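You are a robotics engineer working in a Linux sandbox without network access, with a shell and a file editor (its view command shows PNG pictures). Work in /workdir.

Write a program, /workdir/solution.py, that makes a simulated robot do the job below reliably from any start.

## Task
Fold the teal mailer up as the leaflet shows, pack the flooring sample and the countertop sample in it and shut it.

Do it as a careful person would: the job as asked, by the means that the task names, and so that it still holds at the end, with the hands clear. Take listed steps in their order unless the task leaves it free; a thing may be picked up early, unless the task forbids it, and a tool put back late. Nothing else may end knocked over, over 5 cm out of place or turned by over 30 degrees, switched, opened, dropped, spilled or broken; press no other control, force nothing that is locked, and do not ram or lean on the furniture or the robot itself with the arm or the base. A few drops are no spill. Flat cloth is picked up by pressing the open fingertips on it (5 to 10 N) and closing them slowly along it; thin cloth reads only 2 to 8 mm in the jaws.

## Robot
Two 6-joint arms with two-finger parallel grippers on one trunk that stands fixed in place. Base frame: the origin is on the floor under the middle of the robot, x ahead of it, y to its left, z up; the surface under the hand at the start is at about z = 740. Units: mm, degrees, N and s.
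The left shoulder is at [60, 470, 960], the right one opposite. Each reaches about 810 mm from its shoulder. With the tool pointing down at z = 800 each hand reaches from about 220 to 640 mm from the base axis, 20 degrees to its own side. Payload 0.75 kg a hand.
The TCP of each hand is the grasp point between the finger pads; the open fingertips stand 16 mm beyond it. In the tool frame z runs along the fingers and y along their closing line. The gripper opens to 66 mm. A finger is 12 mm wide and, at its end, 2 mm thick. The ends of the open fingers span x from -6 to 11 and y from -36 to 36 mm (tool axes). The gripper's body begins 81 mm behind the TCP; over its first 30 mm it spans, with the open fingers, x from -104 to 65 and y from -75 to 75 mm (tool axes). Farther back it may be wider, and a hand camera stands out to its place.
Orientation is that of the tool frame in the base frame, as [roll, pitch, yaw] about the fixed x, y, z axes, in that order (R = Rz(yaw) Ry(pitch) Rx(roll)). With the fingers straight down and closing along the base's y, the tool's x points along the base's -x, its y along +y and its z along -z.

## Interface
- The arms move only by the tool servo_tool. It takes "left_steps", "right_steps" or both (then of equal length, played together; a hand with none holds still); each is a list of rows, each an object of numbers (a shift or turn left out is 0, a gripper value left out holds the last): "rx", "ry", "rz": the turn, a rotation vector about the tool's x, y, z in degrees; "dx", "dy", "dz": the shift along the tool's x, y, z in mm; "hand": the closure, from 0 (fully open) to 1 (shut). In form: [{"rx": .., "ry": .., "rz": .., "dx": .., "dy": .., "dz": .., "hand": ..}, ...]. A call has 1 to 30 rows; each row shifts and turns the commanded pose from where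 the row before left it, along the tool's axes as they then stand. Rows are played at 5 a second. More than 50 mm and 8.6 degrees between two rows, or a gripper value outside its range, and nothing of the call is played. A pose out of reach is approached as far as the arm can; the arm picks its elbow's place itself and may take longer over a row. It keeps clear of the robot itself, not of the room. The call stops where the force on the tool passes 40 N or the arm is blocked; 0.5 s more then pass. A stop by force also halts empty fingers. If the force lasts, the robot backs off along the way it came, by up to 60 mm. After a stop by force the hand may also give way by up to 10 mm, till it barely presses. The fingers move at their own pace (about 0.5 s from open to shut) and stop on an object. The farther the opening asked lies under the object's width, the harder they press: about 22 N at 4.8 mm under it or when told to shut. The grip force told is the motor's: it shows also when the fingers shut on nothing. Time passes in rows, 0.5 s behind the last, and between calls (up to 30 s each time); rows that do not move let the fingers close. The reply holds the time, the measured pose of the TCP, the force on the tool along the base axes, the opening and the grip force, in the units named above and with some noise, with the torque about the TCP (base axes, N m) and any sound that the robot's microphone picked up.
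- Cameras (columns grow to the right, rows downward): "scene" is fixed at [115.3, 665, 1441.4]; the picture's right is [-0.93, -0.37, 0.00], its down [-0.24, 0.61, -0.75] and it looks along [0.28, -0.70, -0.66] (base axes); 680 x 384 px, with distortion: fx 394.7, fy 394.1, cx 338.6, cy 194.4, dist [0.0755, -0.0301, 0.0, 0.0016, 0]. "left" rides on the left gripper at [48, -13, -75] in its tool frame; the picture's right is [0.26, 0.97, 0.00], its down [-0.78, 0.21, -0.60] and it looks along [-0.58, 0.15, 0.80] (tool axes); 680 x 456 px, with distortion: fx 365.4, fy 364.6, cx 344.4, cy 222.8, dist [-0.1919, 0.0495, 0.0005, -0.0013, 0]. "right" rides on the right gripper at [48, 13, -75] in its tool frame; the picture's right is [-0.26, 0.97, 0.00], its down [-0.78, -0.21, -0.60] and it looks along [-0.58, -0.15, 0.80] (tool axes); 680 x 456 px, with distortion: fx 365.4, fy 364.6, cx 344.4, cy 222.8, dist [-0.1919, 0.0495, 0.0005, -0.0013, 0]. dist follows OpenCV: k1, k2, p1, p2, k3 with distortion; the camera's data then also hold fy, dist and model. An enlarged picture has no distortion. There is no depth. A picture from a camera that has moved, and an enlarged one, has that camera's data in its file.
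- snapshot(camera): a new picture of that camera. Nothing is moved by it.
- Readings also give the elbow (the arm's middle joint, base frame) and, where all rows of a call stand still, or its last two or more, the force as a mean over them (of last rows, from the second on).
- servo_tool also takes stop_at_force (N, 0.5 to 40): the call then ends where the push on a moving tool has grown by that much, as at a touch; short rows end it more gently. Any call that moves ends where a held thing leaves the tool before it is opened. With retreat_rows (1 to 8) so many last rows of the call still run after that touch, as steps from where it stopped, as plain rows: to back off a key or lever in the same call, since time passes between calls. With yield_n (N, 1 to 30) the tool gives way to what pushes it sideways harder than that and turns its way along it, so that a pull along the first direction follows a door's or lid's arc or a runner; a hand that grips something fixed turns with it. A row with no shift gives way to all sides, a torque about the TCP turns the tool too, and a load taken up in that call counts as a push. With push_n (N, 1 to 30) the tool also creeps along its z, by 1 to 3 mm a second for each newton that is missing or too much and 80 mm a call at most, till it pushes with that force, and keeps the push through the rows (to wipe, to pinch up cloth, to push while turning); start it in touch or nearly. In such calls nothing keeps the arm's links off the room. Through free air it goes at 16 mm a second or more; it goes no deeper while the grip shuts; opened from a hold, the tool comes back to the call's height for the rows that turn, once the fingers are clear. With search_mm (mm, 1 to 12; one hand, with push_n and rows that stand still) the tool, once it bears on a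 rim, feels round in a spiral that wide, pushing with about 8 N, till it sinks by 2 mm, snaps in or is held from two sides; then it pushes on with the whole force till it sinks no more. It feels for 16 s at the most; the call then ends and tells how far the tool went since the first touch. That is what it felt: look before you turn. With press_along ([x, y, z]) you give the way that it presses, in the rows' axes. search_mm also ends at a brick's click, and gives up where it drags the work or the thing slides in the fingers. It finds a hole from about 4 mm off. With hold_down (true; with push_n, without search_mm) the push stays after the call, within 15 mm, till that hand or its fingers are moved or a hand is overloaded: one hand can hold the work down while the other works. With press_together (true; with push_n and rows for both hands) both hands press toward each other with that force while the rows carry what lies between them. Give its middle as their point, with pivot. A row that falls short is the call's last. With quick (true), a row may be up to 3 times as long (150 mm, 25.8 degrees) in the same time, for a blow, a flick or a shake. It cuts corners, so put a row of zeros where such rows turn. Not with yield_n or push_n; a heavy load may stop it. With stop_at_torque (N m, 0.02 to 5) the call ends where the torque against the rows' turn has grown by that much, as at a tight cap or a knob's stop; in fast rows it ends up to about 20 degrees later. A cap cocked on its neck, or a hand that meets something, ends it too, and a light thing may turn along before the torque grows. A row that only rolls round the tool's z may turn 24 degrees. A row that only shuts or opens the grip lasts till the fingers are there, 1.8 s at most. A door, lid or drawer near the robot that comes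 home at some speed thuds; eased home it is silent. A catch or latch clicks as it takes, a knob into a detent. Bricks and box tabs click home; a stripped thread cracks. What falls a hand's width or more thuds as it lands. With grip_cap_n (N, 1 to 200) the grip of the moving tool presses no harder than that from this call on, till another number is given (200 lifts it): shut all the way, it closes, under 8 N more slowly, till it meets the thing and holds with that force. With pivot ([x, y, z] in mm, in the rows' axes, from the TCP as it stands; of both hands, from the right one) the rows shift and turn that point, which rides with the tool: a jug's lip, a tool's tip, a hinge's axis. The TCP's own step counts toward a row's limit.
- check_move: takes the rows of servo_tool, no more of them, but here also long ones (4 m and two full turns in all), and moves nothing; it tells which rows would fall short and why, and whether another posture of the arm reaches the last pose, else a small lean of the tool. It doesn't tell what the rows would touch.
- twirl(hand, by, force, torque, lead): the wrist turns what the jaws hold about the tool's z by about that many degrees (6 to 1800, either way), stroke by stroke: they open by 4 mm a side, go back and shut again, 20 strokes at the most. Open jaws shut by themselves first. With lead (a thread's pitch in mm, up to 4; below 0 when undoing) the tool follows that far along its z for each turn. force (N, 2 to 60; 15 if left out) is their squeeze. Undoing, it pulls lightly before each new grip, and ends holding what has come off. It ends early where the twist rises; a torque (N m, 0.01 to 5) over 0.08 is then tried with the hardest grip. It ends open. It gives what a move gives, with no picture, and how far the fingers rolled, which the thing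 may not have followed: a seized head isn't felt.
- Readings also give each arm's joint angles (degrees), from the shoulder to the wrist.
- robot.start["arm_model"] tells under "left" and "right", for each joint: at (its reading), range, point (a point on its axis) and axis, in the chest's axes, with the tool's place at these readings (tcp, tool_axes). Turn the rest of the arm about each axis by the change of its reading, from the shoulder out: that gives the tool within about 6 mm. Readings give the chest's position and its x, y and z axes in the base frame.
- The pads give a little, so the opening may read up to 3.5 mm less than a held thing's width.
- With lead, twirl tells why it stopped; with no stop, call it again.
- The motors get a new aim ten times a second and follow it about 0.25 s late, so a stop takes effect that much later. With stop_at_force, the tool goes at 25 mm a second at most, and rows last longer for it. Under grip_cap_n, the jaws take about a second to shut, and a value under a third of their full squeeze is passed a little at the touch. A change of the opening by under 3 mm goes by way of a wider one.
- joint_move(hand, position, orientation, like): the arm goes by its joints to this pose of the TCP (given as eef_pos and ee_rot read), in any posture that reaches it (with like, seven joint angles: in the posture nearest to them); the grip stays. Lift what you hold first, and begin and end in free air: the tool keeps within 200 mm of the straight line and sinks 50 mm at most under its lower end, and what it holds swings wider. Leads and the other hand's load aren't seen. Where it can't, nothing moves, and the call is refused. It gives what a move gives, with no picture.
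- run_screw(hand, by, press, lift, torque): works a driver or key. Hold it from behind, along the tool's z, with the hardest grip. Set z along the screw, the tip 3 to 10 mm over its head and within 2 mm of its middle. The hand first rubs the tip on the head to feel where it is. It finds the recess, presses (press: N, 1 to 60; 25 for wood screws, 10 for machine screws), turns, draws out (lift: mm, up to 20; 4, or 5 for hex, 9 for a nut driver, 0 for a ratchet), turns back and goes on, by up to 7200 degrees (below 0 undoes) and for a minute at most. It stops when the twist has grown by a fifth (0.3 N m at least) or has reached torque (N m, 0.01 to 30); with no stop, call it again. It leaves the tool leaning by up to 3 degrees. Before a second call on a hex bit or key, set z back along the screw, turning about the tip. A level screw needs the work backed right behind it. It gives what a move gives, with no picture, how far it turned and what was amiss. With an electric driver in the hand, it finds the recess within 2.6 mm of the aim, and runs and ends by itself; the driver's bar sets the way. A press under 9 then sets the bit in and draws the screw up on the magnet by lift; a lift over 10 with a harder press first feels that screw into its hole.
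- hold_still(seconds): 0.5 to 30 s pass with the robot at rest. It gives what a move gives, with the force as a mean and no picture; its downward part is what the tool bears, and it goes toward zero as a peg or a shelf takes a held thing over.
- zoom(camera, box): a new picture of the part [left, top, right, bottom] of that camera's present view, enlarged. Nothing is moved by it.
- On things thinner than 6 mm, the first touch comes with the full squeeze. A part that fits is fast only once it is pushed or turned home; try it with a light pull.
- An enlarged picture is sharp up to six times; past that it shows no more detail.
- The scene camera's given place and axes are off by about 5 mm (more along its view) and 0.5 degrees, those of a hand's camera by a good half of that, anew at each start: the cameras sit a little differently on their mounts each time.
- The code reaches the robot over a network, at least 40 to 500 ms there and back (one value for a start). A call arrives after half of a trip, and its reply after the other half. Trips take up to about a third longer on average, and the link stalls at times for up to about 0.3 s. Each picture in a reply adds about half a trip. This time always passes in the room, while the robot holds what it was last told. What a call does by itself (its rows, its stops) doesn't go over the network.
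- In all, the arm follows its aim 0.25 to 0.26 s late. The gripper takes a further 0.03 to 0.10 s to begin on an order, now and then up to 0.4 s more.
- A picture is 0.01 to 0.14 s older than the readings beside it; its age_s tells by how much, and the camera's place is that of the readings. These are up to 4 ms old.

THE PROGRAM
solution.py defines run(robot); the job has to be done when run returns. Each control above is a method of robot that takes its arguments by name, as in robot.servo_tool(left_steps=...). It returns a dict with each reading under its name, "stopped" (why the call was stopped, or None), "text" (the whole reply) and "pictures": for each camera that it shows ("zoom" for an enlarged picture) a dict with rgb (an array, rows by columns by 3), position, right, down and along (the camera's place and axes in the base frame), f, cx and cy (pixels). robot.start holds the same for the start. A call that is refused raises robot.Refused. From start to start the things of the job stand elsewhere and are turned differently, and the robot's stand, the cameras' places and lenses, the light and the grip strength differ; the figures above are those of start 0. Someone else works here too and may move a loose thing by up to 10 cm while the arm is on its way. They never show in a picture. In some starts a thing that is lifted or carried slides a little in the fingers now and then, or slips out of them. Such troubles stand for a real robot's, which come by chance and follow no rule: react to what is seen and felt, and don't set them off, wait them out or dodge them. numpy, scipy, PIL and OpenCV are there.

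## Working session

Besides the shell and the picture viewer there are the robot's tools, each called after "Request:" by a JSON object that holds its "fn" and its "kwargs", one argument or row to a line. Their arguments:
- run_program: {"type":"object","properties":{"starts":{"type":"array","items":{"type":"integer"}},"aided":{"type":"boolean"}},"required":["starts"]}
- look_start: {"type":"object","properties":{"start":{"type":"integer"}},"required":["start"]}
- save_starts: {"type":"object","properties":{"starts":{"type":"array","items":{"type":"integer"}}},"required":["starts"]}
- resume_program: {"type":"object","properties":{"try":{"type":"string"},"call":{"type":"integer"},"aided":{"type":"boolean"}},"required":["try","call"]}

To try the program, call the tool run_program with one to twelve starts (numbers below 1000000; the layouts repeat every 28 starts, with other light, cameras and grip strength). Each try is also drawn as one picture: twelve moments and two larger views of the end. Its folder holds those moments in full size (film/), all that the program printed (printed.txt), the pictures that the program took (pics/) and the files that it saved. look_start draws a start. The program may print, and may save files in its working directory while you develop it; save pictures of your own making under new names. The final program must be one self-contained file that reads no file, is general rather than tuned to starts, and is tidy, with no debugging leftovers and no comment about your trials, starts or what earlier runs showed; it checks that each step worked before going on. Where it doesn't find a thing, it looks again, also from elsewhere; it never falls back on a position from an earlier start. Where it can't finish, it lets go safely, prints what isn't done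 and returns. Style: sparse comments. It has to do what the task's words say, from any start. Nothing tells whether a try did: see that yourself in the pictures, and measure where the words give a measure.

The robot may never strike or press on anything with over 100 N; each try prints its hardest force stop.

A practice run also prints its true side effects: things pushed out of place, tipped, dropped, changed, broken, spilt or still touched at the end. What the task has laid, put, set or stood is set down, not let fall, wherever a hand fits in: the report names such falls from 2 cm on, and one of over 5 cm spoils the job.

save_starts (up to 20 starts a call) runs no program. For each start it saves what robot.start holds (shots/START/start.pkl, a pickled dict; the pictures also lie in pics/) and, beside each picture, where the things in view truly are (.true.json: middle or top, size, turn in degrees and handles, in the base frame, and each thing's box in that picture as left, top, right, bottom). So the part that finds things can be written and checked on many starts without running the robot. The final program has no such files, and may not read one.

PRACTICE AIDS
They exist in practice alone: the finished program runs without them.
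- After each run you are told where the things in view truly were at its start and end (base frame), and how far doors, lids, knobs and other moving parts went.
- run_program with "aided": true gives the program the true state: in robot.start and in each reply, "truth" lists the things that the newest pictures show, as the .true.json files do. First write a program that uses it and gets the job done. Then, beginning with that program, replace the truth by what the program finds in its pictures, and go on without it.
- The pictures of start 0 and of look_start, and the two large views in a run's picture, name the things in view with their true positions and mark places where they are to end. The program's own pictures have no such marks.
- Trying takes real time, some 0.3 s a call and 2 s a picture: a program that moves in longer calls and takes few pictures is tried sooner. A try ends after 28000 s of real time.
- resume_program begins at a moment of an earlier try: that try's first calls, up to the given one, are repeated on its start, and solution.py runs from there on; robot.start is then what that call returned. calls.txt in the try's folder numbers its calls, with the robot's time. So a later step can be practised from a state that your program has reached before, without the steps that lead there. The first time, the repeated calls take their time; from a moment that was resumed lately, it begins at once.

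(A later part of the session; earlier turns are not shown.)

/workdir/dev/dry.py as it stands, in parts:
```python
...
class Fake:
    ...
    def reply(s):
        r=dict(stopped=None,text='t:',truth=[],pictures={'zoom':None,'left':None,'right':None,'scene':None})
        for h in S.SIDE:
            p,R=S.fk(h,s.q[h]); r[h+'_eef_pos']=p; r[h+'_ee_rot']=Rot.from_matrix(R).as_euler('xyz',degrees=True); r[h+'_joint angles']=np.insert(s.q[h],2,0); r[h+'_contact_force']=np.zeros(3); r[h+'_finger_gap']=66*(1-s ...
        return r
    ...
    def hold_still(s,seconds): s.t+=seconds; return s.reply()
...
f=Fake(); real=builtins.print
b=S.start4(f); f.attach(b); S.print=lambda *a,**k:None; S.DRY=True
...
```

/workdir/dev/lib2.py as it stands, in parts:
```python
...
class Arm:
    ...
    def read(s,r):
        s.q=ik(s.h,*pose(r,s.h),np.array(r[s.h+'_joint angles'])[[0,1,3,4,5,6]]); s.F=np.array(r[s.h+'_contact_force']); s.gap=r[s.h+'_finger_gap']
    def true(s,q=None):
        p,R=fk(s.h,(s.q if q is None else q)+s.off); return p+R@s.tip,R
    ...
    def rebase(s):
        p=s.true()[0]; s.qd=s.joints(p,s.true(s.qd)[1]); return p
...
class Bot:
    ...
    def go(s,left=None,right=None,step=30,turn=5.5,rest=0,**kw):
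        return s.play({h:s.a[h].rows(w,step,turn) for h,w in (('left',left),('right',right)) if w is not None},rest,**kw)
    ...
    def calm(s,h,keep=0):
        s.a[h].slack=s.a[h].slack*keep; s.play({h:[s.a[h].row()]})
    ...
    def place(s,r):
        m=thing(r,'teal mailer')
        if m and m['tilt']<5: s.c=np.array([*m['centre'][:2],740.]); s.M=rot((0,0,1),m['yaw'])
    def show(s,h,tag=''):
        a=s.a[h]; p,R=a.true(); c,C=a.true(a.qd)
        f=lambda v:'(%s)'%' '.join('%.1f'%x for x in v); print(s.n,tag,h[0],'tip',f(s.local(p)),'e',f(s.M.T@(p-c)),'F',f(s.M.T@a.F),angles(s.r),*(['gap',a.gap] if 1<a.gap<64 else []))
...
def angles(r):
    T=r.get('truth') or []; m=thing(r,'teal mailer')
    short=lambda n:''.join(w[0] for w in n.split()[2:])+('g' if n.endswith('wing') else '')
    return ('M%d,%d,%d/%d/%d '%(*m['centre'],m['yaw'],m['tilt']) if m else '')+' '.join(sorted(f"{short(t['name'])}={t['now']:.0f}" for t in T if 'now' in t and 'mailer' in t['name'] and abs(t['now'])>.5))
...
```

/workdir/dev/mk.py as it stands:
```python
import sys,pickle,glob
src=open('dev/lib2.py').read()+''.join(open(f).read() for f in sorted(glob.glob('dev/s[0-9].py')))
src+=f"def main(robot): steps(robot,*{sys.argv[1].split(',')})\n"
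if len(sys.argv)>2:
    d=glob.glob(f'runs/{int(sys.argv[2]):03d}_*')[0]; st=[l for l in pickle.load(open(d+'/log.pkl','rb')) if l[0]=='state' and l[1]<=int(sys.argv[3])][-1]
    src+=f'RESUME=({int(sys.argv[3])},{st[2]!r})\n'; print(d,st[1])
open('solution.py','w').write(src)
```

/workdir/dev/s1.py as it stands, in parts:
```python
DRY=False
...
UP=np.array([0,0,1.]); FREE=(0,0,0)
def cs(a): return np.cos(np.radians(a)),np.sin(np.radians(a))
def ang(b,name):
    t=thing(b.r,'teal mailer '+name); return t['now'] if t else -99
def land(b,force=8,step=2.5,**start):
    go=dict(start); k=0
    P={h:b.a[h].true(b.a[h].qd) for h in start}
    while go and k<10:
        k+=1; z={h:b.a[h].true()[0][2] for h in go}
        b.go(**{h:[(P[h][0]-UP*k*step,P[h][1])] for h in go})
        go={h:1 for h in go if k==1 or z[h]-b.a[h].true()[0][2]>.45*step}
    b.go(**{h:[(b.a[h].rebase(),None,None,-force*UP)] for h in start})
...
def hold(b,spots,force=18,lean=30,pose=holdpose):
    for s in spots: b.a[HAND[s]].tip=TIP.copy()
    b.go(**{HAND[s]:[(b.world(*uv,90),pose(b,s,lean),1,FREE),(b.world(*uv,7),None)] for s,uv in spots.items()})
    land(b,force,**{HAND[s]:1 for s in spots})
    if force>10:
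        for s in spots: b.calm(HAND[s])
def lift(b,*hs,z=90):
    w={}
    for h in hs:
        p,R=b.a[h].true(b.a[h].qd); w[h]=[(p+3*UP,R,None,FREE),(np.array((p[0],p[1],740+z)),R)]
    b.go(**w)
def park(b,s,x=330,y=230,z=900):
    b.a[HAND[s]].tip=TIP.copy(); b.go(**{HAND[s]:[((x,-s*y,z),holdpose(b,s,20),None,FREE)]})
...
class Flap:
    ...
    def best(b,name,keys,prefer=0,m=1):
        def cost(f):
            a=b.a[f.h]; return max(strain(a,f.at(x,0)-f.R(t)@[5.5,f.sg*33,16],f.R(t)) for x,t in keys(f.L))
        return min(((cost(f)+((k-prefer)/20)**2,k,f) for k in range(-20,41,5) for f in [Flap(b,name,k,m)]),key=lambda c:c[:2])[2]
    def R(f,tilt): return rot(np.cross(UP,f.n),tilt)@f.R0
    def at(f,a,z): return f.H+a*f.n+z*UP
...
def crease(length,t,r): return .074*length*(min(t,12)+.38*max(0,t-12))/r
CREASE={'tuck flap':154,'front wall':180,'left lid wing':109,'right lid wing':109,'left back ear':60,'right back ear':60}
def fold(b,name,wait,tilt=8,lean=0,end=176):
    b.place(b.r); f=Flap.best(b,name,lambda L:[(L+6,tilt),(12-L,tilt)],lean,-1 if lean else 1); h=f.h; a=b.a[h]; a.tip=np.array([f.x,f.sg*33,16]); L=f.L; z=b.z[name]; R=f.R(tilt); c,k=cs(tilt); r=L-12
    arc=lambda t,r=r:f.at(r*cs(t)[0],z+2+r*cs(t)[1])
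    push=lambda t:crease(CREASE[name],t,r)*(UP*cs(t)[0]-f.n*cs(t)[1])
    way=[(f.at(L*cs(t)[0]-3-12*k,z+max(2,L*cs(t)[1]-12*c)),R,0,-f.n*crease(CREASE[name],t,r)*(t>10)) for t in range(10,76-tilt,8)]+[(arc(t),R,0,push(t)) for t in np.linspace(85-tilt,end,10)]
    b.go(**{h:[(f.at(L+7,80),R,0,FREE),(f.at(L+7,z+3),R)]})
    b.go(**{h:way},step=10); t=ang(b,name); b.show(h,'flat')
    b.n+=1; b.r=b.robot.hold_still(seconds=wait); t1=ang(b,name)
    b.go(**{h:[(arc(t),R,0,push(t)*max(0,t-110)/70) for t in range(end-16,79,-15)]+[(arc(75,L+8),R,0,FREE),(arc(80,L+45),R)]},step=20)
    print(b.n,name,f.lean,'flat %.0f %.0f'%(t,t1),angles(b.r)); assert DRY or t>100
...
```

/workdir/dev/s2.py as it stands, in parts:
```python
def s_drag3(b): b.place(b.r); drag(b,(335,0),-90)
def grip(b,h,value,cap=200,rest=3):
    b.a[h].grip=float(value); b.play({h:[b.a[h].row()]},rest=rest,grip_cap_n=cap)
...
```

```bash
cd /workdir && cat dev/geo.py dev/a5.py dev/b3.py dev/mont.py; ls runs/036_start4 runs/036_start4/film; cat runs/036_start4/printed.txt | tail -30
```

```text
import numpy as np, cv2, pickle
from scipy.spatial.transform import Rotation as Rot
np.set_printoptions(precision=1,suppress=True,linewidth=200)
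def proj(pic,P):
    P=np.asarray(P,float); C=np.c_[pic['right'],pic['down'],pic['along']]
    q=(P-pic['position'])@C; x=q[...,0]/q[...,2]; y=q[...,1]/q[...,2]
    if 'dist' in pic:
        k1,k2,p1,p2,k3=pic['dist']; r2=x*x+y*y; g=1+k1*r2+k2*r2*r2+k3*r2**3
        x,y=x*g+2*p1*x*y+p2*(r2+2*x*x), y*g+p1*(r2+2*y*y)+2*p2*x*y
    return np.stack([pic['f']*x+pic['cx'],pic.get('fy',pic['f'])*y+pic['cy']],-1)
def ortho(pic,c,yaw,z=743,box=(-250,250,-150,310),s=2):
    u=np.array([np.cos(np.radians(yaw)),np.sin(np.radians(yaw)),0]); v=np.array([-u[1],u[0],0])
    U,V=np.meshgrid(np.arange(box[0],box[1],1/s),np.arange(box[3],box[2],-1/s))
    P=np.array([c[0],c[1],z])+U[...,None]*u+V[...,None]*v
    m=proj(pic,P).astype(np.float32)
    return cv2.remap(pic['rgb'],m[...,0],m[...,1],cv2.INTER_CUBIC)
from scipy.ndimage import map_coordinates
from scipy.optimize import least_squares
HALF=[(10.5,-121.6),(90,-121.6),(90,-119),(114.5,-118.8),(140.2,-103.5),(140.2,-61),None,(143,-58),(158.3,-58),(158.3,-53.8),(226,-51.2),(226,-43),None,(226,-17),(226,17),None,(226,43),(226,51.2),(158.3,53.8),(158.3,58),(143,58),None,(140.2,61),(140.2,103.5),(114.5,118.5),(100,118.5),None,(100,129),(111,137.3),(122.5,149.5),(136.5,169),(136.5,204),(81.8,225),(81.8,231),(77,231),(77,268),(74.5,277),(70.3,283),(64.6,287.4),(56,290),(0,290)]
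def samples(step=4):
    P=[];N=[]
    for a,b in zip(HALF,HALF[1:]):
        if a is None or b is None: continue
        a=np.array(a,float);b=np.array(b,float);L=np.linalg.norm(b-a)
        if L<7: continue
        t=(b-a)/L;n=np.array([t[1],-t[0]]);k=max(1,int((L-3)/step))
        for s in (np.arange(k)+.5)/k*(L-3)+1.5:
            for m in (1,-1): P.append((a+t*s)*[m,1]);N.append(n*[m,1])
    return np.array(P),np.array(N)
def tealness(rgb):
    f=rgb.astype(np.float32)+6
    return np.log(f[...,1]/f[...,0])
def camfix(pic,x):
    R=Rot.from_rotvec(np.radians(x[3:6])).as_matrix()
    q=dict(pic); q['position']=pic['position']+x[:3]
    C=np.c_[pic['right'],pic['down'],pic['along']]; u,_,vt=np.linalg.svd(C); C=R@u@vt
    q['right'],q['down'],q['along']=C.T
    return q
def fitcam(pic,c,yaw,x=None,ztop=742.6):
    P,N=samples(); a=np.radians(yaw); M=np.array([[np.cos(a),np.sin(a),0],[-np.sin(a),np.cos(a),0]])
    W=P@M+[c[0],c[1],ztop]; Nw=N@M
    T=cv2.GaussianBlur(tealness(pic['rgb']),(0,0),.8); V=cv2.GaussianBlur(pic['rgb'].astype(np.float32).mean(2),(0,0),.8)
    h,w=T.shape; x=np.zeros(6) if x is None else x
    for rad in (45,35,25,15,10,6,4,3,3):
        q=camfix(pic,x); p=proj(q,W); t=proj(q,W+np.cross([0,0,1],Nw))-p; t/=np.linalg.norm(t,axis=1)[:,None]
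        n=np.c_[t[:,1],-t[:,0]]; n*=np.sign(((proj(q,W+Nw)-p)*n).sum(1))[:,None]
        s=np.arange(-rad-4,rad+4.1,.5); S=p[:,None]+n[:,None]*s[None,:,None]
        t=map_coordinates(T,[S[...,1],S[...,0]],order=1,cval=np.nan); v=map_coordinates(V,[S[...,1],S[...,0]],order=1,cval=np.nan)
        g=t[:,6:-10]-t[:,10:-6]; ok=(t[:,:-16]>.5)&(t[:,16:]<.35)&(v[:,16:]>.85*v[:,:-16])
        g=np.where(ok,np.nan_to_num(g),0); k=g.argmax(1); good=g.max(1)>.12
        E=(p+n*s[8:-8][k][:,None])[good]; n=n[good]; Wg=W[good]
        f=lambda x: np.r_[((proj(camfix(pic,x),Wg)-E)*n).sum(1),x[:3]/(8 if rad<12 else 1),x[3:]/5]
        r=least_squares(f,x,loss='cauchy',f_scale=max(.7,rad/5)); x=r.x
    fitcam.last=(Wg,E,n,np.nonzero(good)[0],r.fun[:-6])
    return x,good.sum(),np.median(np.abs(r.fun[:-6]))
def fk(side,q):
    """q degrees (6). returns tcp, R, joint points, joint axes"""
    sg=1 if side=='left' else -1
    q=np.radians(q); Rz=lambda a:Rot.from_rotvec([0,0,a]).as_matrix(); Ry=lambda a:Rot.from_rotvec([0,a,0]).as_matrix(); Rx=lambda a:Rot.from_rotvec([a,0,0]).as_matrix()
    p=np.array([60,470*sg,960.]); P=[];A=[]
    R=Rz(-sg*q[0]); P.append(p);A.append(np.array([0,0,-sg*1.]))
    P.append(p);A.append(R[:,1]); R=R@Ry(q[1]); p=p+R@[59.55,0,300]
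    P.append(p);A.append(R[:,1]); R=R@Ry(q[2]-np.pi/2); p=p+R@[300,0,0]
    P.append(p);A.append(-sg*R[:,0]); R=R@Rx(-sg*q[3])
    P.append(p);A.append(R[:,1]); R=R@Ry(q[4])
    P.append(p);A.append(-sg*R[:,0]); R=R@Rx(-sg*q[5]); p=p+R@[199.8,0,0]
    return p,R@np.array([[0,0,1],[0,1,0],[-1,0,0.]]),np.array(P),np.array(A)

def rays(pic,px):
    px=np.asarray(px,float).reshape(-1,1,2); K=np.array([[pic['f'],0,pic['cx']],[0,pic.get('fy',pic['f']),pic['cy']],[0,0,1]])
    n=cv2.undistortPointsIter(px,K,np.asarray(pic.get('dist',np.zeros(5)),float),None,None,(3,50,1e-9)).reshape(-1,2)
    return np.c_[n,np.ones(len(n))]@np.array([pic['right'],pic['down'],pic['along']])
def onplane(pic,px,z):
    d=rays(pic,px); return pic['position']+d*((z-pic['position'][2])/d[:,2])[:,None]
def toolcam(pic,r,h):
    p=np.array(r[h+'_eef_pos']); R=Rot.from_euler('xyz',r[h+'_ee_rot'],degrees=True).as_matrix()
    o=dict(pic); o['position']=R.T@(pic['position']-p)
    for k in ('right','down','along'): o[k]=R.T@pic[k]
    return o
def ik(side,p,R,near):
    sg=1 if side=='left' else -1
    w=p-R[:,2]*199.8-[60,470*sg,960]; a=np.arctan2(w[1],w[0]); r=np.hypot(w[0],w[1]); L1=np.hypot(59.55,300); off=np.arctan2(59.55,300)
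    d=np.hypot(r,w[2]); e=np.arccos(np.clip((d*d-L1*L1-9e4)/(600*L1),-1,1))
    q2=np.arctan2(r,w[2])-np.arctan2(300*np.sin(e),L1+300*np.cos(e))-off; q3=e+off
    B=Rot.from_euler('ZY',[a,q2+q3-np.pi/2]).as_matrix(); M=B.T@R@np.array([[0,0,1],[0,1,0],[-1,0,0.]]).T
    b=np.arccos(np.clip(M[0,0],-1,1)); a4=np.arctan2(M[1,0],-M[2,0]); a6=np.arctan2(M[0,1],M[0,2])
    c=[np.degrees([-sg*a,q2,q3,-sg*x,y,-sg*z]) for x,y,z in ((a4,b,a6),(a4+np.pi,-b,a6+np.pi))]
    c=[near+(k-near+180)%360-180 for k in c]
    return min(c,key=lambda k:np.abs(k-near).sum())
from geo import *
D=pickle.load(open('dev/D4.pkl','rb'))
def campose(h,l,x,flex=True):
    pic=l[3]; q=np.array(l[4][h+'_joint angles'])[[0,1,3,4,5,6]]
    p0,R0,P,A=fk(h,q)
    g=np.array([0,0,-1.])
    masses=[(P[1]*.5+P[2]*.5,.8,1),(P[2]*.5+P[3]*.5,.75,2),(P[3]*.55+p0*.45,.9,4)]
    tau=np.array([sum(m*9.81e-3*A[j]@np.cross(c-P[j],g) for c,m,k in masses if j<=k) for j in range(6)])
    p1,R1,_,_=fk(h,q+x[:6]+x[12:18]*tau)
    C=np.c_[pic['right'],pic['down'],pic['along']]; u,_,vt=np.linalg.svd(C); C=u@vt
    o=dict(pic); o['position']=p1+R1@(R0.T@(pic['position']-p0)+x[6:9])+x[18:21]
    o['right'],o['down'],o['along']=(R1@Rot.from_rotvec(np.radians(x[9:12])).as_matrix()@R0.T@C).T
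    return o,p1+x[18:21]-p0,tau
for h in ('left','right'):
  for name,sig in (('off',[3]*6+[3]*3+[.3]*3+[1e-4]*6+[1e-3]*3),('flex',[3]*6+[3]*3+[.3]*3+[1]*6+[1e-3]*3),('flex+base',[3]*6+[3]*3+[.3]*3+[1]*6+[3]*3)):
    ks=[k for k in D if k[0]==h]; sig=np.array(sig)
    def f(x,sep=False):
        r=[((proj(campose(h,D[k][0],x)[0],D[k][1])-D[k][2])*D[k][3]).sum(1) for k in ks]
        return r if sep else np.r_[np.concatenate(r)*.3,x/sig]
    r=least_squares(f,np.zeros(21),loss='soft_l1',f_scale=1,x_scale=sig)
    print(h,name,r.x.round(2),[round(float(np.median(np.abs(a))),1) for a in f(r.x,True)])
    print('   ',[campose(h,D[k][0],r.x)[1] for k in ks])
import sys,pickle,glob,numpy as np
exec(open('dev/lib2.py').read())
hs=[h for h in SIDE if h[0] in sys.argv[2]]; lo,hi=int(sys.argv[3]),int(sys.argv[4])
L=pickle.load(open(glob.glob(f'runs/{int(sys.argv[1]):03d}_*')[0]+'/log.pkl','rb'))
f=lambda v,k=1:'(%s)'%' '.join('%.*f'%(k,x) for x in v)
for i,l in enumerate(L):
    if l[0]=='state' and lo<=l[1]<=hi:
        A,c,M=pickle.loads(l[2])[:3]; o=[]
        for h in hs:
            a=Arm.__new__(Arm); vars(a).update(A[h]); o+=[f(M.T@(a.true()[0]-c)),'e'+f(M.T@(a.true()[0]-a.true(a.qd)[0])),'F'+f(M.T@a.F,0),'g%.0f'%a.gap]
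            if 'q' in sys.argv[2]: o+=[f(a.q,0),f(a.slack),f(a.qc-a.q)]
        print(l[1],*o,angles(L[i+1][2]) if 'n' not in sys.argv[2] else '')
import sys,glob
from PIL import Image, ImageDraw
def mont(files,out='dev/t.png',cols=3,w=680):
    ims=[Image.open(f).convert('RGB') for f in files]
    ims=[i.resize((w,int(i.height*w/i.width))) for i in ims]
    h=max(i.height for i in ims); rows=(len(ims)+cols-1)//cols
    W=Image.new('RGB',(w*cols,h*rows))
    for k,(i,f) in enumerate(zip(ims,files)):
        ImageDraw.Draw(i).text((4,4),f.split('/')[-1][:-4],fill='red',font_size=18); W.paste(i,(w*(k%cols),h*(k//cols)))
    W.save(out)
if __name__=='__main__':
    cols=int(sys.argv[1]); w=int(sys.argv[2]); mont(sys.argv[3:],cols=cols,w=w)
runs/036_start4:
calls.txt
film
film.png
log.pkl
pics
printed.txt
solution.py

runs/036_start4/film:
00_339s.png
01_339s.png
02_361s.png
03_361s.png
04_361s.png
05_386s.png
06_386s.png
07_407s.png
08_407s.png
09_407s.png
10_407s.png
11_407s.png
== t from call 155
164 shut r tip (52.1 -50.7 -0.9) e (-1.2 0.7 -0.1) F (4.1 -12.3 22.0) M361,15,742/-66/0 lbe=102 llwg=103 rbe=102 gap 58.5
168 front wall 10 z -3.5 err 0.1 gap 58.5 ['11 g58.5', '21 g58.5', '7 g2.1'] M370,19,742/-69/0 bw=-1 fw=7 lbe=101 lfe=1 llwg=103 rbe=101
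== foldF from call 168
179 front wall 15 flat 148 M392,19,741/-65/0 fw=95 l=-1 lbe=111 lfe=-42 llwg=103 low=1 rbe=101 rfe=-42 row=1
    M392,19,741/-65/0 fw=95 l=-1 lbe=111 lfe=-42 llwg=103 low=1 rbe=101 rfe=-42 row=1
== end 180
real 133
```

View /workdir/start0/pics/000_scene.png

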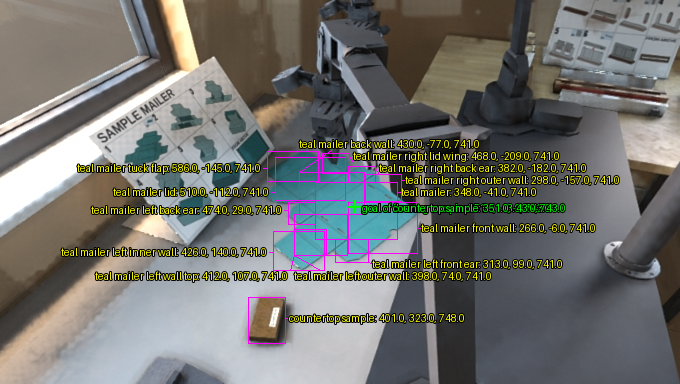

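```bash
cd /workdir && sed -i 's/drag(b,(335,0),-90)/drag(b,(348,0),-90)/' dev/s2.py && python3 dev/mk.py pryF,foldF,drag3,earR,earL 32 155 && python3 dev/dry.py pryF,foldF,drag3,earR,earL
```

```text
runs/032_start4 155
pryF calls 155 168 15s 
foldF calls 168 181 25s lq5=10@173 hands=25@169
drag3 calls 181 189 7s 
earR calls 189 201 21s rplate=17@194
earL calls 201 214 22s lplate=16@207
```

Request:
{"fn": "resume_program", "kwargs": {
  "try": "runs/032_start4",
  "call": 155,
  "aided": true
}}

```text
start 4: the program ran to its end; ended at 370 s after 13 calls; force stops 0; side effects: none; picture: runs/037_start4/film.png
truly, at the start (base frame, mm): teal mailer middle [339.0, 38.0, 741.0], turned -89.0 degrees; flooring sample middle [428.0, -337.0, 748.0], turned 99.0 degrees; teal mailer inside top [343.0, 38.0, 743.0], turned -89.0 degrees; countertop sample middle [332.0, 350.0, 748.0], turned 54.0 degrees; teal mailer left back ear middle [425.0, 155.0, 741.0], turned to 0.0 degrees (shut 90.0, open 0.0); teal mailer left wall top middle [337.0, 200.0, 741.0], turned to 0.0 degrees (shut 90.0, open 0.0); teal mailer left inner wall middle [336.0, 235.0, 741.0], turned to 0.0 degrees (shut 90.0, open 0.0); teal mailer left outer wall middle [337.0, 164.0, 741.0], turned to -0.0 degrees (shut 90.0, open 0.0); teal mailer left lid wing middle [514.0, 147.0, 741.0], turned to 0.0 degrees (shut 90.0, open 0.0); teal mailer right wall top middle [341.0, -124.0, 741.0], turned to 0.0 degrees (shut 90.0, open 0.0); teal mailer back wall middle [428.0, 40.0, 741.0], turned to -0.0 degrees (shut 90.0, open 0.0); teal mailer right outer wall middle [341.0, -88.0, 741.0], turned to -0.0 degrees (shut 90.0, open 0.0); teal mailer right inner wall middle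 [342.0, -159.0, 741.0], turned to 0.0 degrees (shut 90.0, open 0.0); teal mailer left front ear middle [250.0, 152.0, 741.0], turned to -0.0 degrees (shut 90.0, open 0.0); teal mailer lid middle [515.0, 41.0, 741.0], turned to -0.0 degrees (shut 90.0, open 0.0); teal mailer right front ear middle [253.0, -78.0, 741.0], turned to -0.0 degrees (shut 90.0, open 0.0)
truly, at the end (base frame, mm): teal mailer middle [367.0, 20.0, 742.0], turned -67.0 degrees; flooring sample middle [428.0, -337.0, 748.0], turned 99.0 degrees; teal mailer inside top [371.0, 21.0, 743.0], turned -67.0 degrees; countertop sample middle [332.0, 350.0, 748.0], turned 54.0 degrees; teal mailer front wall middle [286.0, -15.0, 742.0], turned to 0.2 degrees (shut 90.0, open 0.0); teal mailer right front ear middle [332.0, -120.0, 742.0], turned to 0.1 degrees (shut 90.0, open 0.0); teal mailer right outer wall middle [417.0, -96.0, 742.0], turned to 0.0 degrees (shut 90.0, open 0.0); teal mailer right wall top middle [431.0, -129.0, 742.0], turned to 0.3 degrees (shut 90.0, open 0.0); teal mailer left inner wall middle [289.0, 201.0, 742.0], turned to -0.1 degrees (shut 90.0, open 0.0); teal mailer left wall top middle [303.0, 168.0, 742.0], turned to 0.0 degrees (shut 90.0, open 0.0); teal mailer left front ear middle [241.0, 91.0, 742.0], turned to 0.8 degrees (shut 90.0, open 0.0); teal mailer right inner wall middle [445.0, -161.0, 742.0], turned to -0.0 degrees (shut 90.0, open 0.0); teal mailer left back ear middle [414.0, 133.0, 766.0], turned to 101.4 degrees (shut 90.0, open 0.0); teal mailer right back ear middle [481.0, -23.0, 766.0], turned to 101.4 degrees (shut 90.0, open 0.0); teal mailer left outer wall middle [317.0, 136.0, 742.0], turned to 0.3 degrees (shut 90.0, open 0.0);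 teal mailer back wall middle [449.0, 55.0, 742.0], turned to -0.3 degrees (shut 90.0, open 0.0)
truly, parts that move: teal mailer left back ear turns from 90 (shut) to 0 (open) degrees: 0 at the start, 0 to 101.6 on the way, 101.4 at the end; teal mailer left wall top turns from 90 (shut) to 0 (open) degrees: 0 at the start, 0 to 0.4 on the way, 0 at the end; teal mailer left inner wall turns from 90 (shut) to 0 (open) degrees: 0 at the start, -0.1 to 0 on the way, -0.1 at the end; teal mailer left outer wall turns from 90 (shut) to 0 (open) degrees: -0 at the start, -0 to 0.5 on the way, 0.3 at the end; teal mailer left lid wing turns from 90 (shut) to 0 (open) degrees: 0 at the start, 0 to 103.5 on the way, 103.1 at the end; teal mailer right wall top turns from 90 (shut) to 0 (open) degrees: 0 at the start, 0 to 0.4 on the way, 0.3 at the end; teal mailer back wall turns from 90 (shut) to 0 (open) degrees: -0 at the start, -0.3 to -0 on the way, -0.3 at the end; teal mailer right outer wall turns from 90 (shut) to 0 (open) degrees: -0 at the start, -0 to 0.1 on the way, 0 at the end
== pryF from call 155
168 front wall 0 z -3.1 err 0.0 gap 59.9 ['9 g59.5', '16 g59.5', '0 g0.3'] M367,20,742/-67/0 lbe=101 lfe=1 llwg=103 rbe=101
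FAIL AssertionError() [('steps', 270), ('s_pryF', 266), ('pry', 239)]
real 44
```

```bash
cd /workdir
cat > dev/s3.py <<'E'
def raise_(b,name,wait,tilt=6,lean=0,end=176,push=9,shut=7,show=True):
    b.place(b.r); f=Flap.best(b,name,lambda L:[(L+6,tilt),(12-L,tilt)],lean,-1 if lean else 1); h=f.h; a=b.a[h]; a.tip=np.array([f.x,f.sg*33,16]); L=f.L; R=f.R(tilt); c,k=cs(tilt); r=L-12
    b.go(**{h:[(f.at(L+4,70),R,0,FREE),(f.at(L+4,b.z.get(h,0)+4),None)]}); land(b,10,**{h:1}); P=a.rebase(); z=b.z[name]=b.z[h]=P[2]-740; g=shut/33
    if show: b.show(h,'down')
    b.go(**{h:[(P-UP*k*shut*i/4,R,g*i/4,-10*UP-f.n*push*i/4) for i in range(1,5)]},rest=2,grip_cap_n=200); a.tip=np.array([f.x,f.sg*(33-shut),16])
    if show: b.show(h,'edge')
    P=a.true(a.qd)[0]; E=(P-f.H)@f.n
    arc=lambda t,r=r:f.at(r*cs(t)[0],z+2+r*cs(t)[1])
    force=lambda t:crease(CREASE[name],t,r)*(UP*cs(t)[0]-f.n*cs(t)[1])
    rise=lambda t:(f.at(E-L*(1-cs(t)[0])-12*k*min(1,t/45),z+L*cs(t)[1]-12*c*min(1,t/45)),R,g,-f.n*max(push,crease(CREASE[name],t,r))+UP*crease(CREASE[name],t,L)*cs(t)[0]*.7)
    for ts in ((3,6,10),(15,20,26),range(32,76-tilt,8)):
        b.go(**{h:[rise(t) for t in ts]},step=10)
        if show: b.show(h,'rise')
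    b.go(**{h:[(arc(t),R,g,force(t)) for t in np.linspace(85-tilt,end,10)]},step=10); t=ang(b,name); b.show(h,'flat')
    b.n+=1; b.r=b.robot.hold_still(seconds=wait); t1=ang(b,name)
    b.go(**{h:[(arc(t),R,g,force(t)*max(0,t-110)/70) for t in range(end-16,79,-15)]+[(arc(75,L+8),R,g,FREE),(arc(80,L+45),R)]},step=20)
    print(b.n,name,f.lean,'flat %.0f %.0f'%(t,t1),angles(b.r)); assert DRY or t>100
def s_raiseF(b): b.place(b.r); park(b,1); hold(b,{-1:(-45,22)},30,32,leaning); raise_(b,'front wall',8,lean=15,end=146); lift(b,'left')
E
python3 dev/mk.py raiseF,drag3,earR,earL 32 155 && python3 dev/dry.py raiseF,drag3,earR,earL
```

```text
runs/032_start4 155
raiseF calls 155 175 25s lq5=10@161
drag3 calls 175 183 7s 
earR calls 183 195 21s rplate=17@188
earL calls 195 208 22s lplate=16@201
```

Request:
{"fn": "resume_program", "kwargs": {
  "try": "runs/032_start4",
  "call": 155,
  "aided": true
}}

```text
start 4: the program ran to its end; ended at 378 s after 18 calls; force stops 0; side effects: mailer is still touched; picture: runs/038_start4/film.png
truly, at the start (base frame, mm): teal mailer middle [339.0, 38.0, 741.0], turned -89.0 degrees; flooring sample middle [428.0, -337.0, 748.0], turned 99.0 degrees; teal mailer inside top [343.0, 38.0, 743.0], turned -89.0 degrees; countertop sample middle [332.0, 350.0, 748.0], turned 54.0 degrees; teal mailer left back ear middle [425.0, 155.0, 741.0], turned to 0.0 degrees (shut 90.0, open 0.0); teal mailer left wall top middle [337.0, 200.0, 741.0], turned to 0.0 degrees (shut 90.0, open 0.0); teal mailer left inner wall middle [336.0, 235.0, 741.0], turned to 0.0 degrees (shut 90.0, open 0.0); teal mailer left outer wall middle [337.0, 164.0, 741.0], turned to -0.0 degrees (shut 90.0, open 0.0); teal mailer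 left lid wing middle [514.0, 147.0, 741.0], turned to 0.0 degrees (shut 90.0, open 0.0); teal mailer right wall top middle [341.0, -124.0, 741.0], turned to 0.0 degrees (shut 90.0, open 0.0); teal mailer back wall middle [428.0, 40.0, 741.0], turned to -0.0 degrees (shut 90.0, open 0.0); teal mailer right outer wall middle [341.0, -88.0, 741.0], turned to -0.0 degrees (shut 90.0, open 0.0); teal mailer right inner wall middle [342.0, -159.0, 741.0], turned to 0.0 degrees (shut 90.0, open 0.0); teal mailer left front ear middle [250.0, 152.0, 741.0], turned to -0.0 degrees (shut 90.0, open 0.0); teal mailer lid middle [515.0, 41.0, 741.0], turned to -0.0 degrees (shut 90.0, open 0.0); teal mailer right front ear middle [253.0, -78.0, 741.0], turned to -0.0 degrees (shut 90.0, open 0.0)
truly, at the end (base frame, mm): teal mailer middle [363.0, 5.0, 741.0], turned -64.0 degrees; flooring sample middle [428.0, -337.0, 748.0], turned 99.0 degrees; teal mailer inside top [367.0, 7.0, 743.0], turned -64.0 degrees; countertop sample middle [332.0, 350.0, 748.0], turned 54.0 degrees; teal mailer left outer wall middle [308.0, 118.0, 741.0], turned to 0.0 degrees (shut 90.0, open 0.0); teal mailer back wall middle [443.0, 44.0, 742.0], turned to 0.0 degrees (shut 90.0, open 0.0); teal mailer front wall middle [283.0, -34.0, 742.0], turned to 0.0 degrees (shut 90.0, open 0.0); teal mailer left front ear middle [234.0, 71.0, 742.0], turned to 0.1 degrees (shut 90.0, open 0.0); teal mailer right front ear middle [334.0, -137.0, 742.0], turned to 0.0 degrees (shut 90.0, open 0.0); teal mailer left lid wing middle [489.0, 150.0, 765.0], turned to 103.4 degrees (shut 90.0, open 0.0); teal mailer right back ear middle [479.0, -34.0, 766.0], turned to 101.5 degrees (shut 90.0, open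 0.0); teal mailer right outer wall middle [418.0, -109.0, 742.0], turned to 0.2 degrees (shut 90.0, open 0.0); teal mailer lid middle [522.0, 81.0, 742.0], turned to -0.1 degrees (shut 90.0, open 0.0); teal mailer right wall top middle [433.0, -141.0, 742.0], turned to 0.4 degrees (shut 90.0, open 0.0); teal mailer right inner wall middle [449.0, -173.0, 742.0], turned to -0.0 degrees (shut 90.0, open 0.0); teal mailer right lid wing middle [555.0, 13.0, 765.0], turned to 103.0 degrees (shut 90.0, open 0.0)
truly, parts that move: teal mailer left back ear turns from 90 (shut) to 0 (open) degrees: 0 at the start, 0 to 101.6 on the way, 101.5 at the end; teal mailer left wall top turns from 90 (shut) to 0 (open) degrees: 0 at the start, 0 to 0.4 on the way, 0.3 at the end; teal mailer left inner wall turns from 90 (shut) to 0 (open) degrees: 0 at the start, -0.1 to 0 on the way, -0.1 at the end; teal mailer left outer wall turns from 90 (shut) to 0 (open) degrees: -0 at the start, -0 to -0 on the way, 0 at the end; teal mailer left lid wing turns from 90 (shut) to 0 (open) degrees: 0 at the start, 0 to 103.5 on the way, 103.4 at the end; teal mailer right wall top turns from 90 (shut) to 0 (open) degrees: 0 at the start, 0 to 0.4 on the way, 0.4 at the end; teal mailer back wall turns from 90 (shut) to 0 (open) degrees: -0 at the start, -0 to -0 on the way, 0 at the end; teal mailer right outer wall turns from 90 (shut) to 0 (open) degrees: -0 at the start, -0 to 0.2 on the way, 0.2 at the end
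== raiseF from call 155
166 down r tip (53.5 -126.2 -2.2) e (0.0 -0.0 0.0) F (2.2 -2.1 17.8) M360,4,741/-66/0 lbe=102 llwg=103 rbe=102
167 edge r tip (53.3 -123.5 -2.1) e (-0.3 -4.2 0.1) F (9.8 -24.0 26.1) M360,4,741/-66/0 lbe=102 llwg=103 rbe=102 gap 55.6
168 rise r tip (55.5 -115.2 3.8) e (0.5 2.8 -2.6) F (1.7 -4.0 -7.0) M362,5,741/-65/0 fw=5 lbe=102 llwg=103 rbe=102 gap 53.8
169 rise r tip (53.6 -100.3 24.4) e (-1.4 11.6 5.1) F (0.4 -0.4 -4.1) M363,5,741/-64/0 lbe=102 llwg=103 rbe=102 gap 52.2
170 rise r tip (54.8 -70.7 50.3) e (-0.2 10.8 6.0) F (3.9 -8.3 2.1) M363,5,741/-64/0 lbe=102 llwg=103 rbe=102 gap 52.2
171 flat r tip (61.2 -9.7 19.5) e (6.2 2.9 -9.9) F (3.8 -10.7 2.1) M363,5,741/-64/0 lbe=102 llwg=103 rbe=102 gap 52.2
173 front wall 15 flat 0 0 M363,5,741/-64/0 lbe=102 llwg=103 rbe=102
FAIL AssertionError() [('steps', 270), ('s_raiseF', 312), ('raise_', 311)]
real 64
```

```bash
cd /workdir && cat > dev/s3.py <<'E'
def raise_(b,name,wait,tilt=4,lean=0,end=176,cap=7,show=True):
    b.place(b.r); f=Flap.best(b,name,lambda L:[(L+6,tilt),(12-L,tilt)],lean,-1 if lean else 1); h=f.h; a=b.a[h]; a.tip=np.array([f.x,f.sg*33,16]); L=f.L; R=f.R(tilt); c,k=cs(tilt); r=L-12
    b.go(**{h:[(f.at(L+2,70),R,0,FREE),(f.at(L+2,b.z.get(h,0)+4),None)]}); land(b,4,**{h:1}); b.calm(h); P=a.true()[0]; z=b.z[name]=b.z[h]=P[2]-740
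    if show: b.show(h,'down')
    grip(b,h,1,cap,rest=6); a.tip=np.array([f.x,f.sg*a.gap/2,16])
    if show: b.show(h,'edge'); print(b.r[h+'_finger_force'])
    P=a.true(a.qd)[0]; E=(P-f.H)@f.n
    arc=lambda t,r=r:f.at(r*cs(t)[0],z+2+r*cs(t)[1])
    force=lambda t:crease(CREASE[name],t,r)*(UP*cs(t)[0]-f.n*cs(t)[1])
    rise=lambda t:(f.at(E-L*(1-cs(t)[0]),z+L*cs(t)[1]-12*c*min(1,t/45)),R,1,UP*2)
    for ts in ((3,6,10),(15,20),(25,30)):
        b.go(**{h:[rise(t) for t in ts]},step=10)
        if show: b.show(h,'rise')
    a.tip=np.array([f.x,f.sg*a.gap/2,16]); P=a.true(a.qd)[0]; g=1-a.gap/66
    b.go(**{h:[(f.at(L*cs(t)[0]-3-12*k,z+max(2,L*cs(t)[1]-12*c)),R,g,-f.n*crease(CREASE[name],t,r)) for t in range(40,76-tilt,8)]},step=10,grip_cap_n=200); b.show(h,'up')
    b.go(**{h:[(arc(t),R,g,force(t)) for t in np.linspace(85-tilt,end,10)]},step=10); t=ang(b,name); b.show(h,'flat')
    b.n+=1; b.r=b.robot.hold_still(seconds=wait); t1=ang(b,name)
    b.go(**{h:[(arc(t),R,g,force(t)*max(0,t-110)/70) for t in range(end-16,79,-15)]+[(arc(75,L+8),R,g,FREE),(arc(80,L+45),R)]},step=20)
    print(b.n,name,f.lean,'flat %.0f %.0f'%(t,t1),angles(b.r)); assert DRY or t>100
def s_raiseF(b): b.place(b.r); park(b,1); hold(b,{-1:(-45,22)},30,32,leaning); raise_(b,'front wall',8,lean=15,end=146); lift(b,'left')
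E
python3 dev/mk.py raiseF,drag3,earR,earL 32 155 && python3 dev/dry.py raiseF,drag3,earR,earL
```

```text
runs/032_start4 155Traceback (most recent call last):
  File "/workdir/dev/dry.py", line 49, in <module>
    f.m={}; t=f.t; c=b.n; getattr(S,'s_'+n)(b)
                          ~~~~~~~~~~~~~~~~~^^^
  File "/workdir/solution.py", line 314, in s_raiseF
    def s_raiseF(b): b.place(b.r); park(b,1); hold(b,{-1:(-45,22)},30,32,leaning); raise_(b,'front wall',8,lean=15,end=146); lift(b,'left')
                                                                                   ~~~~~~^^^^^^^^^^^^^^^^^^^^^^^^^^^^^^^^^^
  File "/workdir/solution.py", line 300, in raise_
    if show: b.show(h,'edge'); print(b.r[h+'_finger_force'])
                                     ~~~^^^^^^^^^^^^^^^^^^^
KeyError: 'right_finger_force'
```

Request:
{"fn": "resume_program", "kwargs": {
  "try": "runs/032_start4",
  "call": 155,
  "aided": true
}}

```text
start 4: the program ran to its end; ended at 387 s after 20 calls; force stops 0; side effects: mailer is still touched; picture: runs/039_start4/film.png
truly, at the start (base frame, mm): teal mailer middle [339.0, 38.0, 741.0], turned -89.0 degrees; flooring sample middle [428.0, -337.0, 748.0], turned 99.0 degrees; teal mailer inside top [343.0, 38.0, 743.0], turned -89.0 degrees; countertop sample middle [332.0, 350.0, 748.0], turned 54.0 degrees; teal mailer left back ear middle [425.0, 155.0, 741.0], turned to 0.0 degrees (shut 90.0, open 0.0); teal mailer left wall top middle [337.0, 200.0, 741.0], turned to 0.0 degrees (shut 90.0, open 0.0); teal mailer left inner wall middle [336.0, 235.0, 741.0], turned to 0.0 degrees (shut 90.0, open 0.0); teal mailer left outer wall middle [337.0, 164.0, 741.0], turned to -0.0 degrees (shut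 90.0, open 0.0); teal mailer left lid wing middle [514.0, 147.0, 741.0], turned to 0.0 degrees (shut 90.0, open 0.0); teal mailer right wall top middle [341.0, -124.0, 741.0], turned to 0.0 degrees (shut 90.0, open 0.0); teal mailer back wall middle [428.0, 40.0, 741.0], turned to -0.0 degrees (shut 90.0, open 0.0); teal mailer right outer wall middle [341.0, -88.0, 741.0], turned to -0.0 degrees (shut 90.0, open 0.0); teal mailer right inner wall middle [342.0, -159.0, 741.0], turned to 0.0 degrees (shut 90.0, open 0.0); teal mailer left front ear middle [250.0, 152.0, 741.0], turned to -0.0 degrees (shut 90.0, open 0.0); teal mailer lid middle [515.0, 41.0, 741.0], turned to -0.0 degrees (shut 90.0, open 0.0); teal mailer right front ear middle [253.0, -78.0, 741.0], turned to -0.0 degrees (shut 90.0, open 0.0)
truly, at the end (base frame, mm): teal mailer middle [365.0, 4.0, 741.0], turned -64.0 degrees; flooring sample middle [428.0, -337.0, 748.0], turned 99.0 degrees; teal mailer inside top [369.0, 6.0, 743.0], turned -64.0 degrees; countertop sample middle [332.0, 350.0, 748.0], turned 54.0 degrees; teal mailer left back ear middle [406.0, 119.0, 766.0], turned to 101.5 degrees (shut 90.0, open 0.0); teal mailer left outer wall middle [310.0, 117.0, 742.0], turned to 0.2 degrees (shut 90.0, open 0.0); teal mailer back wall middle [445.0, 43.0, 742.0], turned to 0.1 degrees (shut 90.0, open 0.0); teal mailer left front ear middle [236.0, 69.0, 742.0], turned to 0.1 degrees (shut 90.0, open 0.0); teal mailer front wall middle [285.0, -35.0, 742.0], turned to 1.2 degrees (shut 90.0, open 0.0); teal mailer right front ear middle [337.0, -138.0, 742.0], turned to 0.0 degrees (shut 90.0, open 0.0); teal mailer left lid wing middle [490.0, 150.0, 765.0], turned to 103.4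 degrees (shut 90.0, open 0.0); teal mailer right back ear middle [481.0, -34.0, 766.0], turned to 101.5 degrees (shut 90.0, open 0.0); teal mailer lid middle [524.0, 81.0, 742.0], turned to -0.1 degrees (shut 90.0, open 0.0); teal mailer right outer wall middle [420.0, -109.0, 742.0], turned to 0.3 degrees (shut 90.0, open 0.0); teal mailer right wall top middle [436.0, -142.0, 742.0], turned to 0.3 degrees (shut 90.0, open 0.0); teal mailer right lid wing middle [557.0, 13.0, 765.0], turned to 103.0 degrees (shut 90.0, open 0.0)
truly, parts that move: teal mailer left back ear turns from 90 (shut) to 0 (open) degrees: 0 at the start, 0 to 101.6 on the way, 101.5 at the end; teal mailer left wall top turns from 90 (shut) to 0 (open) degrees: 0 at the start, 0 to 0.4 on the way, 0.3 at the end; teal mailer left inner wall turns from 90 (shut) to 0 (open) degrees: 0 at the start, -0.1 to 0 on the way, -0.1 at the end; teal mailer left outer wall turns from 90 (shut) to 0 (open) degrees: -0 at the start, -0 to 0.3 on the way, 0.2 at the end; teal mailer left lid wing turns from 90 (shut) to 0 (open) degrees: 0 at the start, 0 to 103.5 on the way, 103.4 at the end; teal mailer right wall top turns from 90 (shut) to 0 (open) degrees: 0 at the start, 0 to 0.4 on the way, 0.3 at the end; teal mailer back wall turns from 90 (shut) to 0 (open) degrees: -0 at the start, -0 to 0.1 on the way, 0.1 at the end; teal mailer right outer wall turns from 90 (shut) to 0 (open) degrees: -0 at the start, -0 to 0.3 on the way, 0.3 at the end
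== raiseF from call 155
167 down r tip (53.1 -123.6 -2.3) e (0.2 -0.0 -0.0) F (2.7 -4.0 1.4) M361,3,741/-66/0 lbe=102 llwg=103 rbe=102
168 edge r tip (53.2 -117.2 -2.2) e (0.3 -5.0 -0.7) F (2.8 -5.7 7.5) M363,3,741/-65/0 lbe=102 llwg=103 rbe=102 gap 43.2
4.6
169 rise r tip (54.5 -114.3 4.6) e (-0.5 -3.1 -1.7) F (-0.2 -0.5 -4.7) M365,4,741/-64/0 fw=1 lbe=102 llwg=103 rbe=102 gap 33.2
170 rise r tip (54.0 -104.8 16.7) e (-1.0 3.4 2.1) F (-0.4 0.5 -5.9) M365,4,741/-64/0 fw=1 lbe=102 llwg=103 rbe=102 gap 8.2
171 rise r tip (54.7 -101.6 22.6) e (-0.3 1.8 0.4) F (-0.2 -1.6 -4.9) M365,4,741/-64/0 fw=1 lbe=102 llwg=103 rbe=102
172 up r tip (55.7 -71.4 48.1) e (0.7 9.8 3.9) F (4.4 -8.3 1.5) M365,4,741/-64/0 fw=1 lbe=102 llwg=103 rbe=102
173 flat r tip (61.8 -10.1 19.9) e (6.8 2.5 -9.5) F (2.9 -9.2 2.4) M365,4,741/-64/0 fw=1 lbe=102 llwg=103 rbe=102
175 front wall 15 flat 1 1 M365,4,741/-64/0 fw=1 lbe=102 llwg=103 rbe=102
FAIL AssertionError() [('steps', 270), ('s_raiseF', 314), ('raise_', 313)]
real 68
```

```bash
cd /workdir
sed -i "s/r\[h+'_contact_force'\]=np.zeros(3);/r[h+'_contact_force']=np.zeros(3); r[h+'_finger_force']=0;/" dev/dry.py
python3 dev/mk.py foldF,drag3,earR,earL 36 168 && python3 dev/dry.py foldF,drag3,earR,earL
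```

```text
runs/036_start4 168Traceback (most recent call last):
  File "/workdir/dev/dry.py", line 49, in <module>
    f.m={}; t=f.t; c=b.n; getattr(S,'s_'+n)(b)
                          ~~~~~~~~~~~~~~~~~^^^
  File "/workdir/solution.py", line 267, in s_foldF
    def s_foldF(b): b.place(b.r); hold(b,{-1:(-45,22)},30,32,leaning); fold(b,'front wall',8,5,lean=15,end=146); lift(b,'left')
                                                                       ~~~~^^^^^^^^^^^^^^^^^^^^^^^^^^^^^^^^^^^^
  File "/workdir/solution.py", line 244, in fold
    b.place(b.r); f=Flap.best(b,name,lambda L:[(L+6,tilt),(12-L,tilt)],lean,-1 if lean else 1); h=f.h; a=b.a[h]; a.tip=np.array([f.x,f.sg*33,16]); L=f.L; z=b.z[name]; R=f.R(tilt); c,k=cs(tilt); r=L-12
                                                                                                                                                            ~~~^^^^^^
KeyError: 'front wall'
```

Request:
{"fn": "resume_program", "kwargs": {
  "try": "runs/036_start4",
  "call": 168,
  "aided": true
}}

```text
start 4: the program ran to its end; ended at 376 s after 5 calls; force stops 1, the hardest at 40 N; side effects: mailer is still touched; picture: runs/040_start4/film.png
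truly, at the start (base frame, mm): teal mailer middle [339.0, 38.0, 741.0], turned -89.0 degrees; flooring sample middle [428.0, -337.0, 748.0], turned 99.0 degrees; teal mailer inside top [343.0, 38.0, 743.0], turned -89.0 degrees; countertop sample middle [332.0, 350.0, 748.0], turned 54.0 degrees; teal mailer left back ear middle [425.0, 155.0, 741.0], turned to 0.0 degrees (shut 90.0, open 0.0); teal mailer left wall top middle [337.0, 200.0, 741.0], turned to 0.0 degrees (shut 90.0, open 0.0); teal mailer left inner wall middle [336.0, 235.0, 741.0], turned to 0.0 degrees (shut 90.0, open 0.0); teal mailer left outer wall middle [337.0, 164.0, 741.0], turned to -0.0 degrees (shut 90.0, open 0.0); teal mailer left lid wing middle [514.0, 147.0, 741.0], turned to 0.0 degrees (shut 90.0, open 0.0); teal mailer right wall top middle [341.0, -124.0, 741.0], turned to 0.0 degrees (shut 90.0, open 0.0); teal mailer back wall middle [428.0, 40.0, 741.0], turned to -0.0 degrees (shut 90.0, open 0.0); teal mailer right outer wall middle [341.0, -88.0, 741.0], turned to -0.0 degrees (shut 90.0, open 0.0); teal mailer right inner wall middle [342.0, -159.0, 741.0], turned to 0.0 degrees (shut 90.0, open 0.0); teal mailer left front ear middle [250.0, 152.0, 741.0], turned to -0.0 degrees (shut 90.0, open 0.0); teal mailer lid middle [515.0, 41.0, 741.0], turned to -0.0 degrees (shut 90.0, open 0.0); teal mailer right front ear middle [253.0, -78.0, 741.0], turned to -0.0 degrees (shut 90.0, open 0.0)
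truly, at the end (base frame, mm): teal mailer middle [376.0, 8.0, 741.0], turned -66.0 degrees; flooring sample middle [428.0, -337.0, 748.0], turned 99.0 degrees; teal mailer inside top [380.0, 10.0, 743.0], turned -66.0 degrees; countertop sample middle [332.0, 350.0, 748.0], turned 54.0 degrees; teal mailer left back ear middle [422.0, 121.0, 766.0], turned to 101.4 degrees (shut 90.0, open 0.0); teal mailer left outer wall middle [325.0, 123.0, 741.0], turned to 0.0 degrees (shut 90.0, open 0.0); teal mailer back wall middle [458.0, 44.0, 741.0], turned to 0.0 degrees (shut 90.0, open 0.0); teal mailer left wall top middle [311.0, 156.0, 742.0], turned to 0.1 degrees (shut 90.0, open 0.0); teal mailer front wall middle [295.0, -28.0, 744.0], turned to 3.8 degrees (shut 90.0, open 0.0); teal mailer left front ear middle [250.0, 78.0, 744.0], turned to 0.5 degrees (shut 90.0, open 0.0); teal mailer left inner wall middle [296.0, 188.0, 742.0], turned to -0.1 degrees (shut 90.0, open 0.0); teal mailer right front ear middle [343.0, -133.0, 744.0], turned to 0.2 degrees (shut 90.0, open 0.0); teal mailer left lid wing middle [507.0, 150.0, 765.0], turned to 103.3 degrees (shut 90.0, open 0.0); teal mailer right back ear middle [491.0, -34.0, 766.0], turned to 101.4 degrees (shut 90.0, open 0.0); teal mailer lid middle [538.0, 80.0, 742.0], turned to 0.0 degrees (shut 90.0, open 0.0); teal mailer right outer wall middle [428.0, -107.0, 742.0], turned to 0.0 degrees (shut 90.0, open 0.0)
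truly, parts that move: teal mailer left back ear turns from 90 (shut) to 0 (open) degrees: 0 at the start, 0 to 101.6 on the way, 101.4 at the end; teal mailer left wall top turns from 90 (shut) to 0 (open) degrees: 0 at the start, 0 to 0.4 on the way, 0.1 at the end; teal mailer left inner wall turns from 90 (shut) to 0 (open) degrees: 0 at the start, -0.1 to 0 on the way, -0.1 at the end; teal mailer left outer wall turns from 90 (shut) to 0 (open) degrees: -0 at the start, -0 to 0.5 on the way, 0 at the end; teal mailer left lid wing turns from 90 (shut) to 0 (open) degrees: 0 at the start, 0 to 103.5 on the way, 103.3 at the end; teal mailer right wall top turns from 90 (shut) to 0 (open) degrees: 0 at the start, 0 to 0.4 on the way, 0.3 at the end; teal mailer back wall turns from 90 (shut) to 0 (open) degrees: -0 at the start, -0.3 to -0 on the way, 0 at the end; teal mailer right outer wall turns from 90 (shut) to 0 (open) degrees: -0 at the start, -0 to 0.5 on the way, 0 at the end
== foldF from call 168
FAIL KeyError('front wall') [('steps', 270), ('s_foldF', 267), ('fold', 244)]
real 7
```

```bash
cd /workdir
rm dev/s3.py
python3 - <<'E'
s=open('dev/s1.py').read()
s=s.replace("z=b.z[name]; R=f.R(tilt)","z=b.z.get(name,b.z[h]); R=f.R(tilt)")
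s=s.replace("b.go(**{h:way},step=10); t=ang","b.go(**{h:way},step=slow); t=ang").replace("def fold(b,name,wait,tilt=8,lean=0,end=176):","def fold(b,name,wait,tilt=8,lean=0,end=176,slow=10):")
s=s.replace("hold(b,{-1:(-45,22)},30,32,leaning); fold(b,'front wall',8,5,lean=15,end=146)","hold(b,{-1:(-45,18)},23,32,leaning); fold(b,'front wall',8,5,lean=15,end=144,slow=2.5)")
open('dev/s1.py','w').write(s)
E
python3 dev/mk.py foldF,drag3,earR,earL 36 168 && python3 dev/dry.py foldF,drag3,earR,earL
```

```text
runs/036_start4 168
foldF calls 168 183 34s lq5=9@173 hands=30@169
drag3 calls 183 191 7s 
earR calls 191 203 21s rplate=14@196
earL calls 203 216 22s lplate=16@209
```

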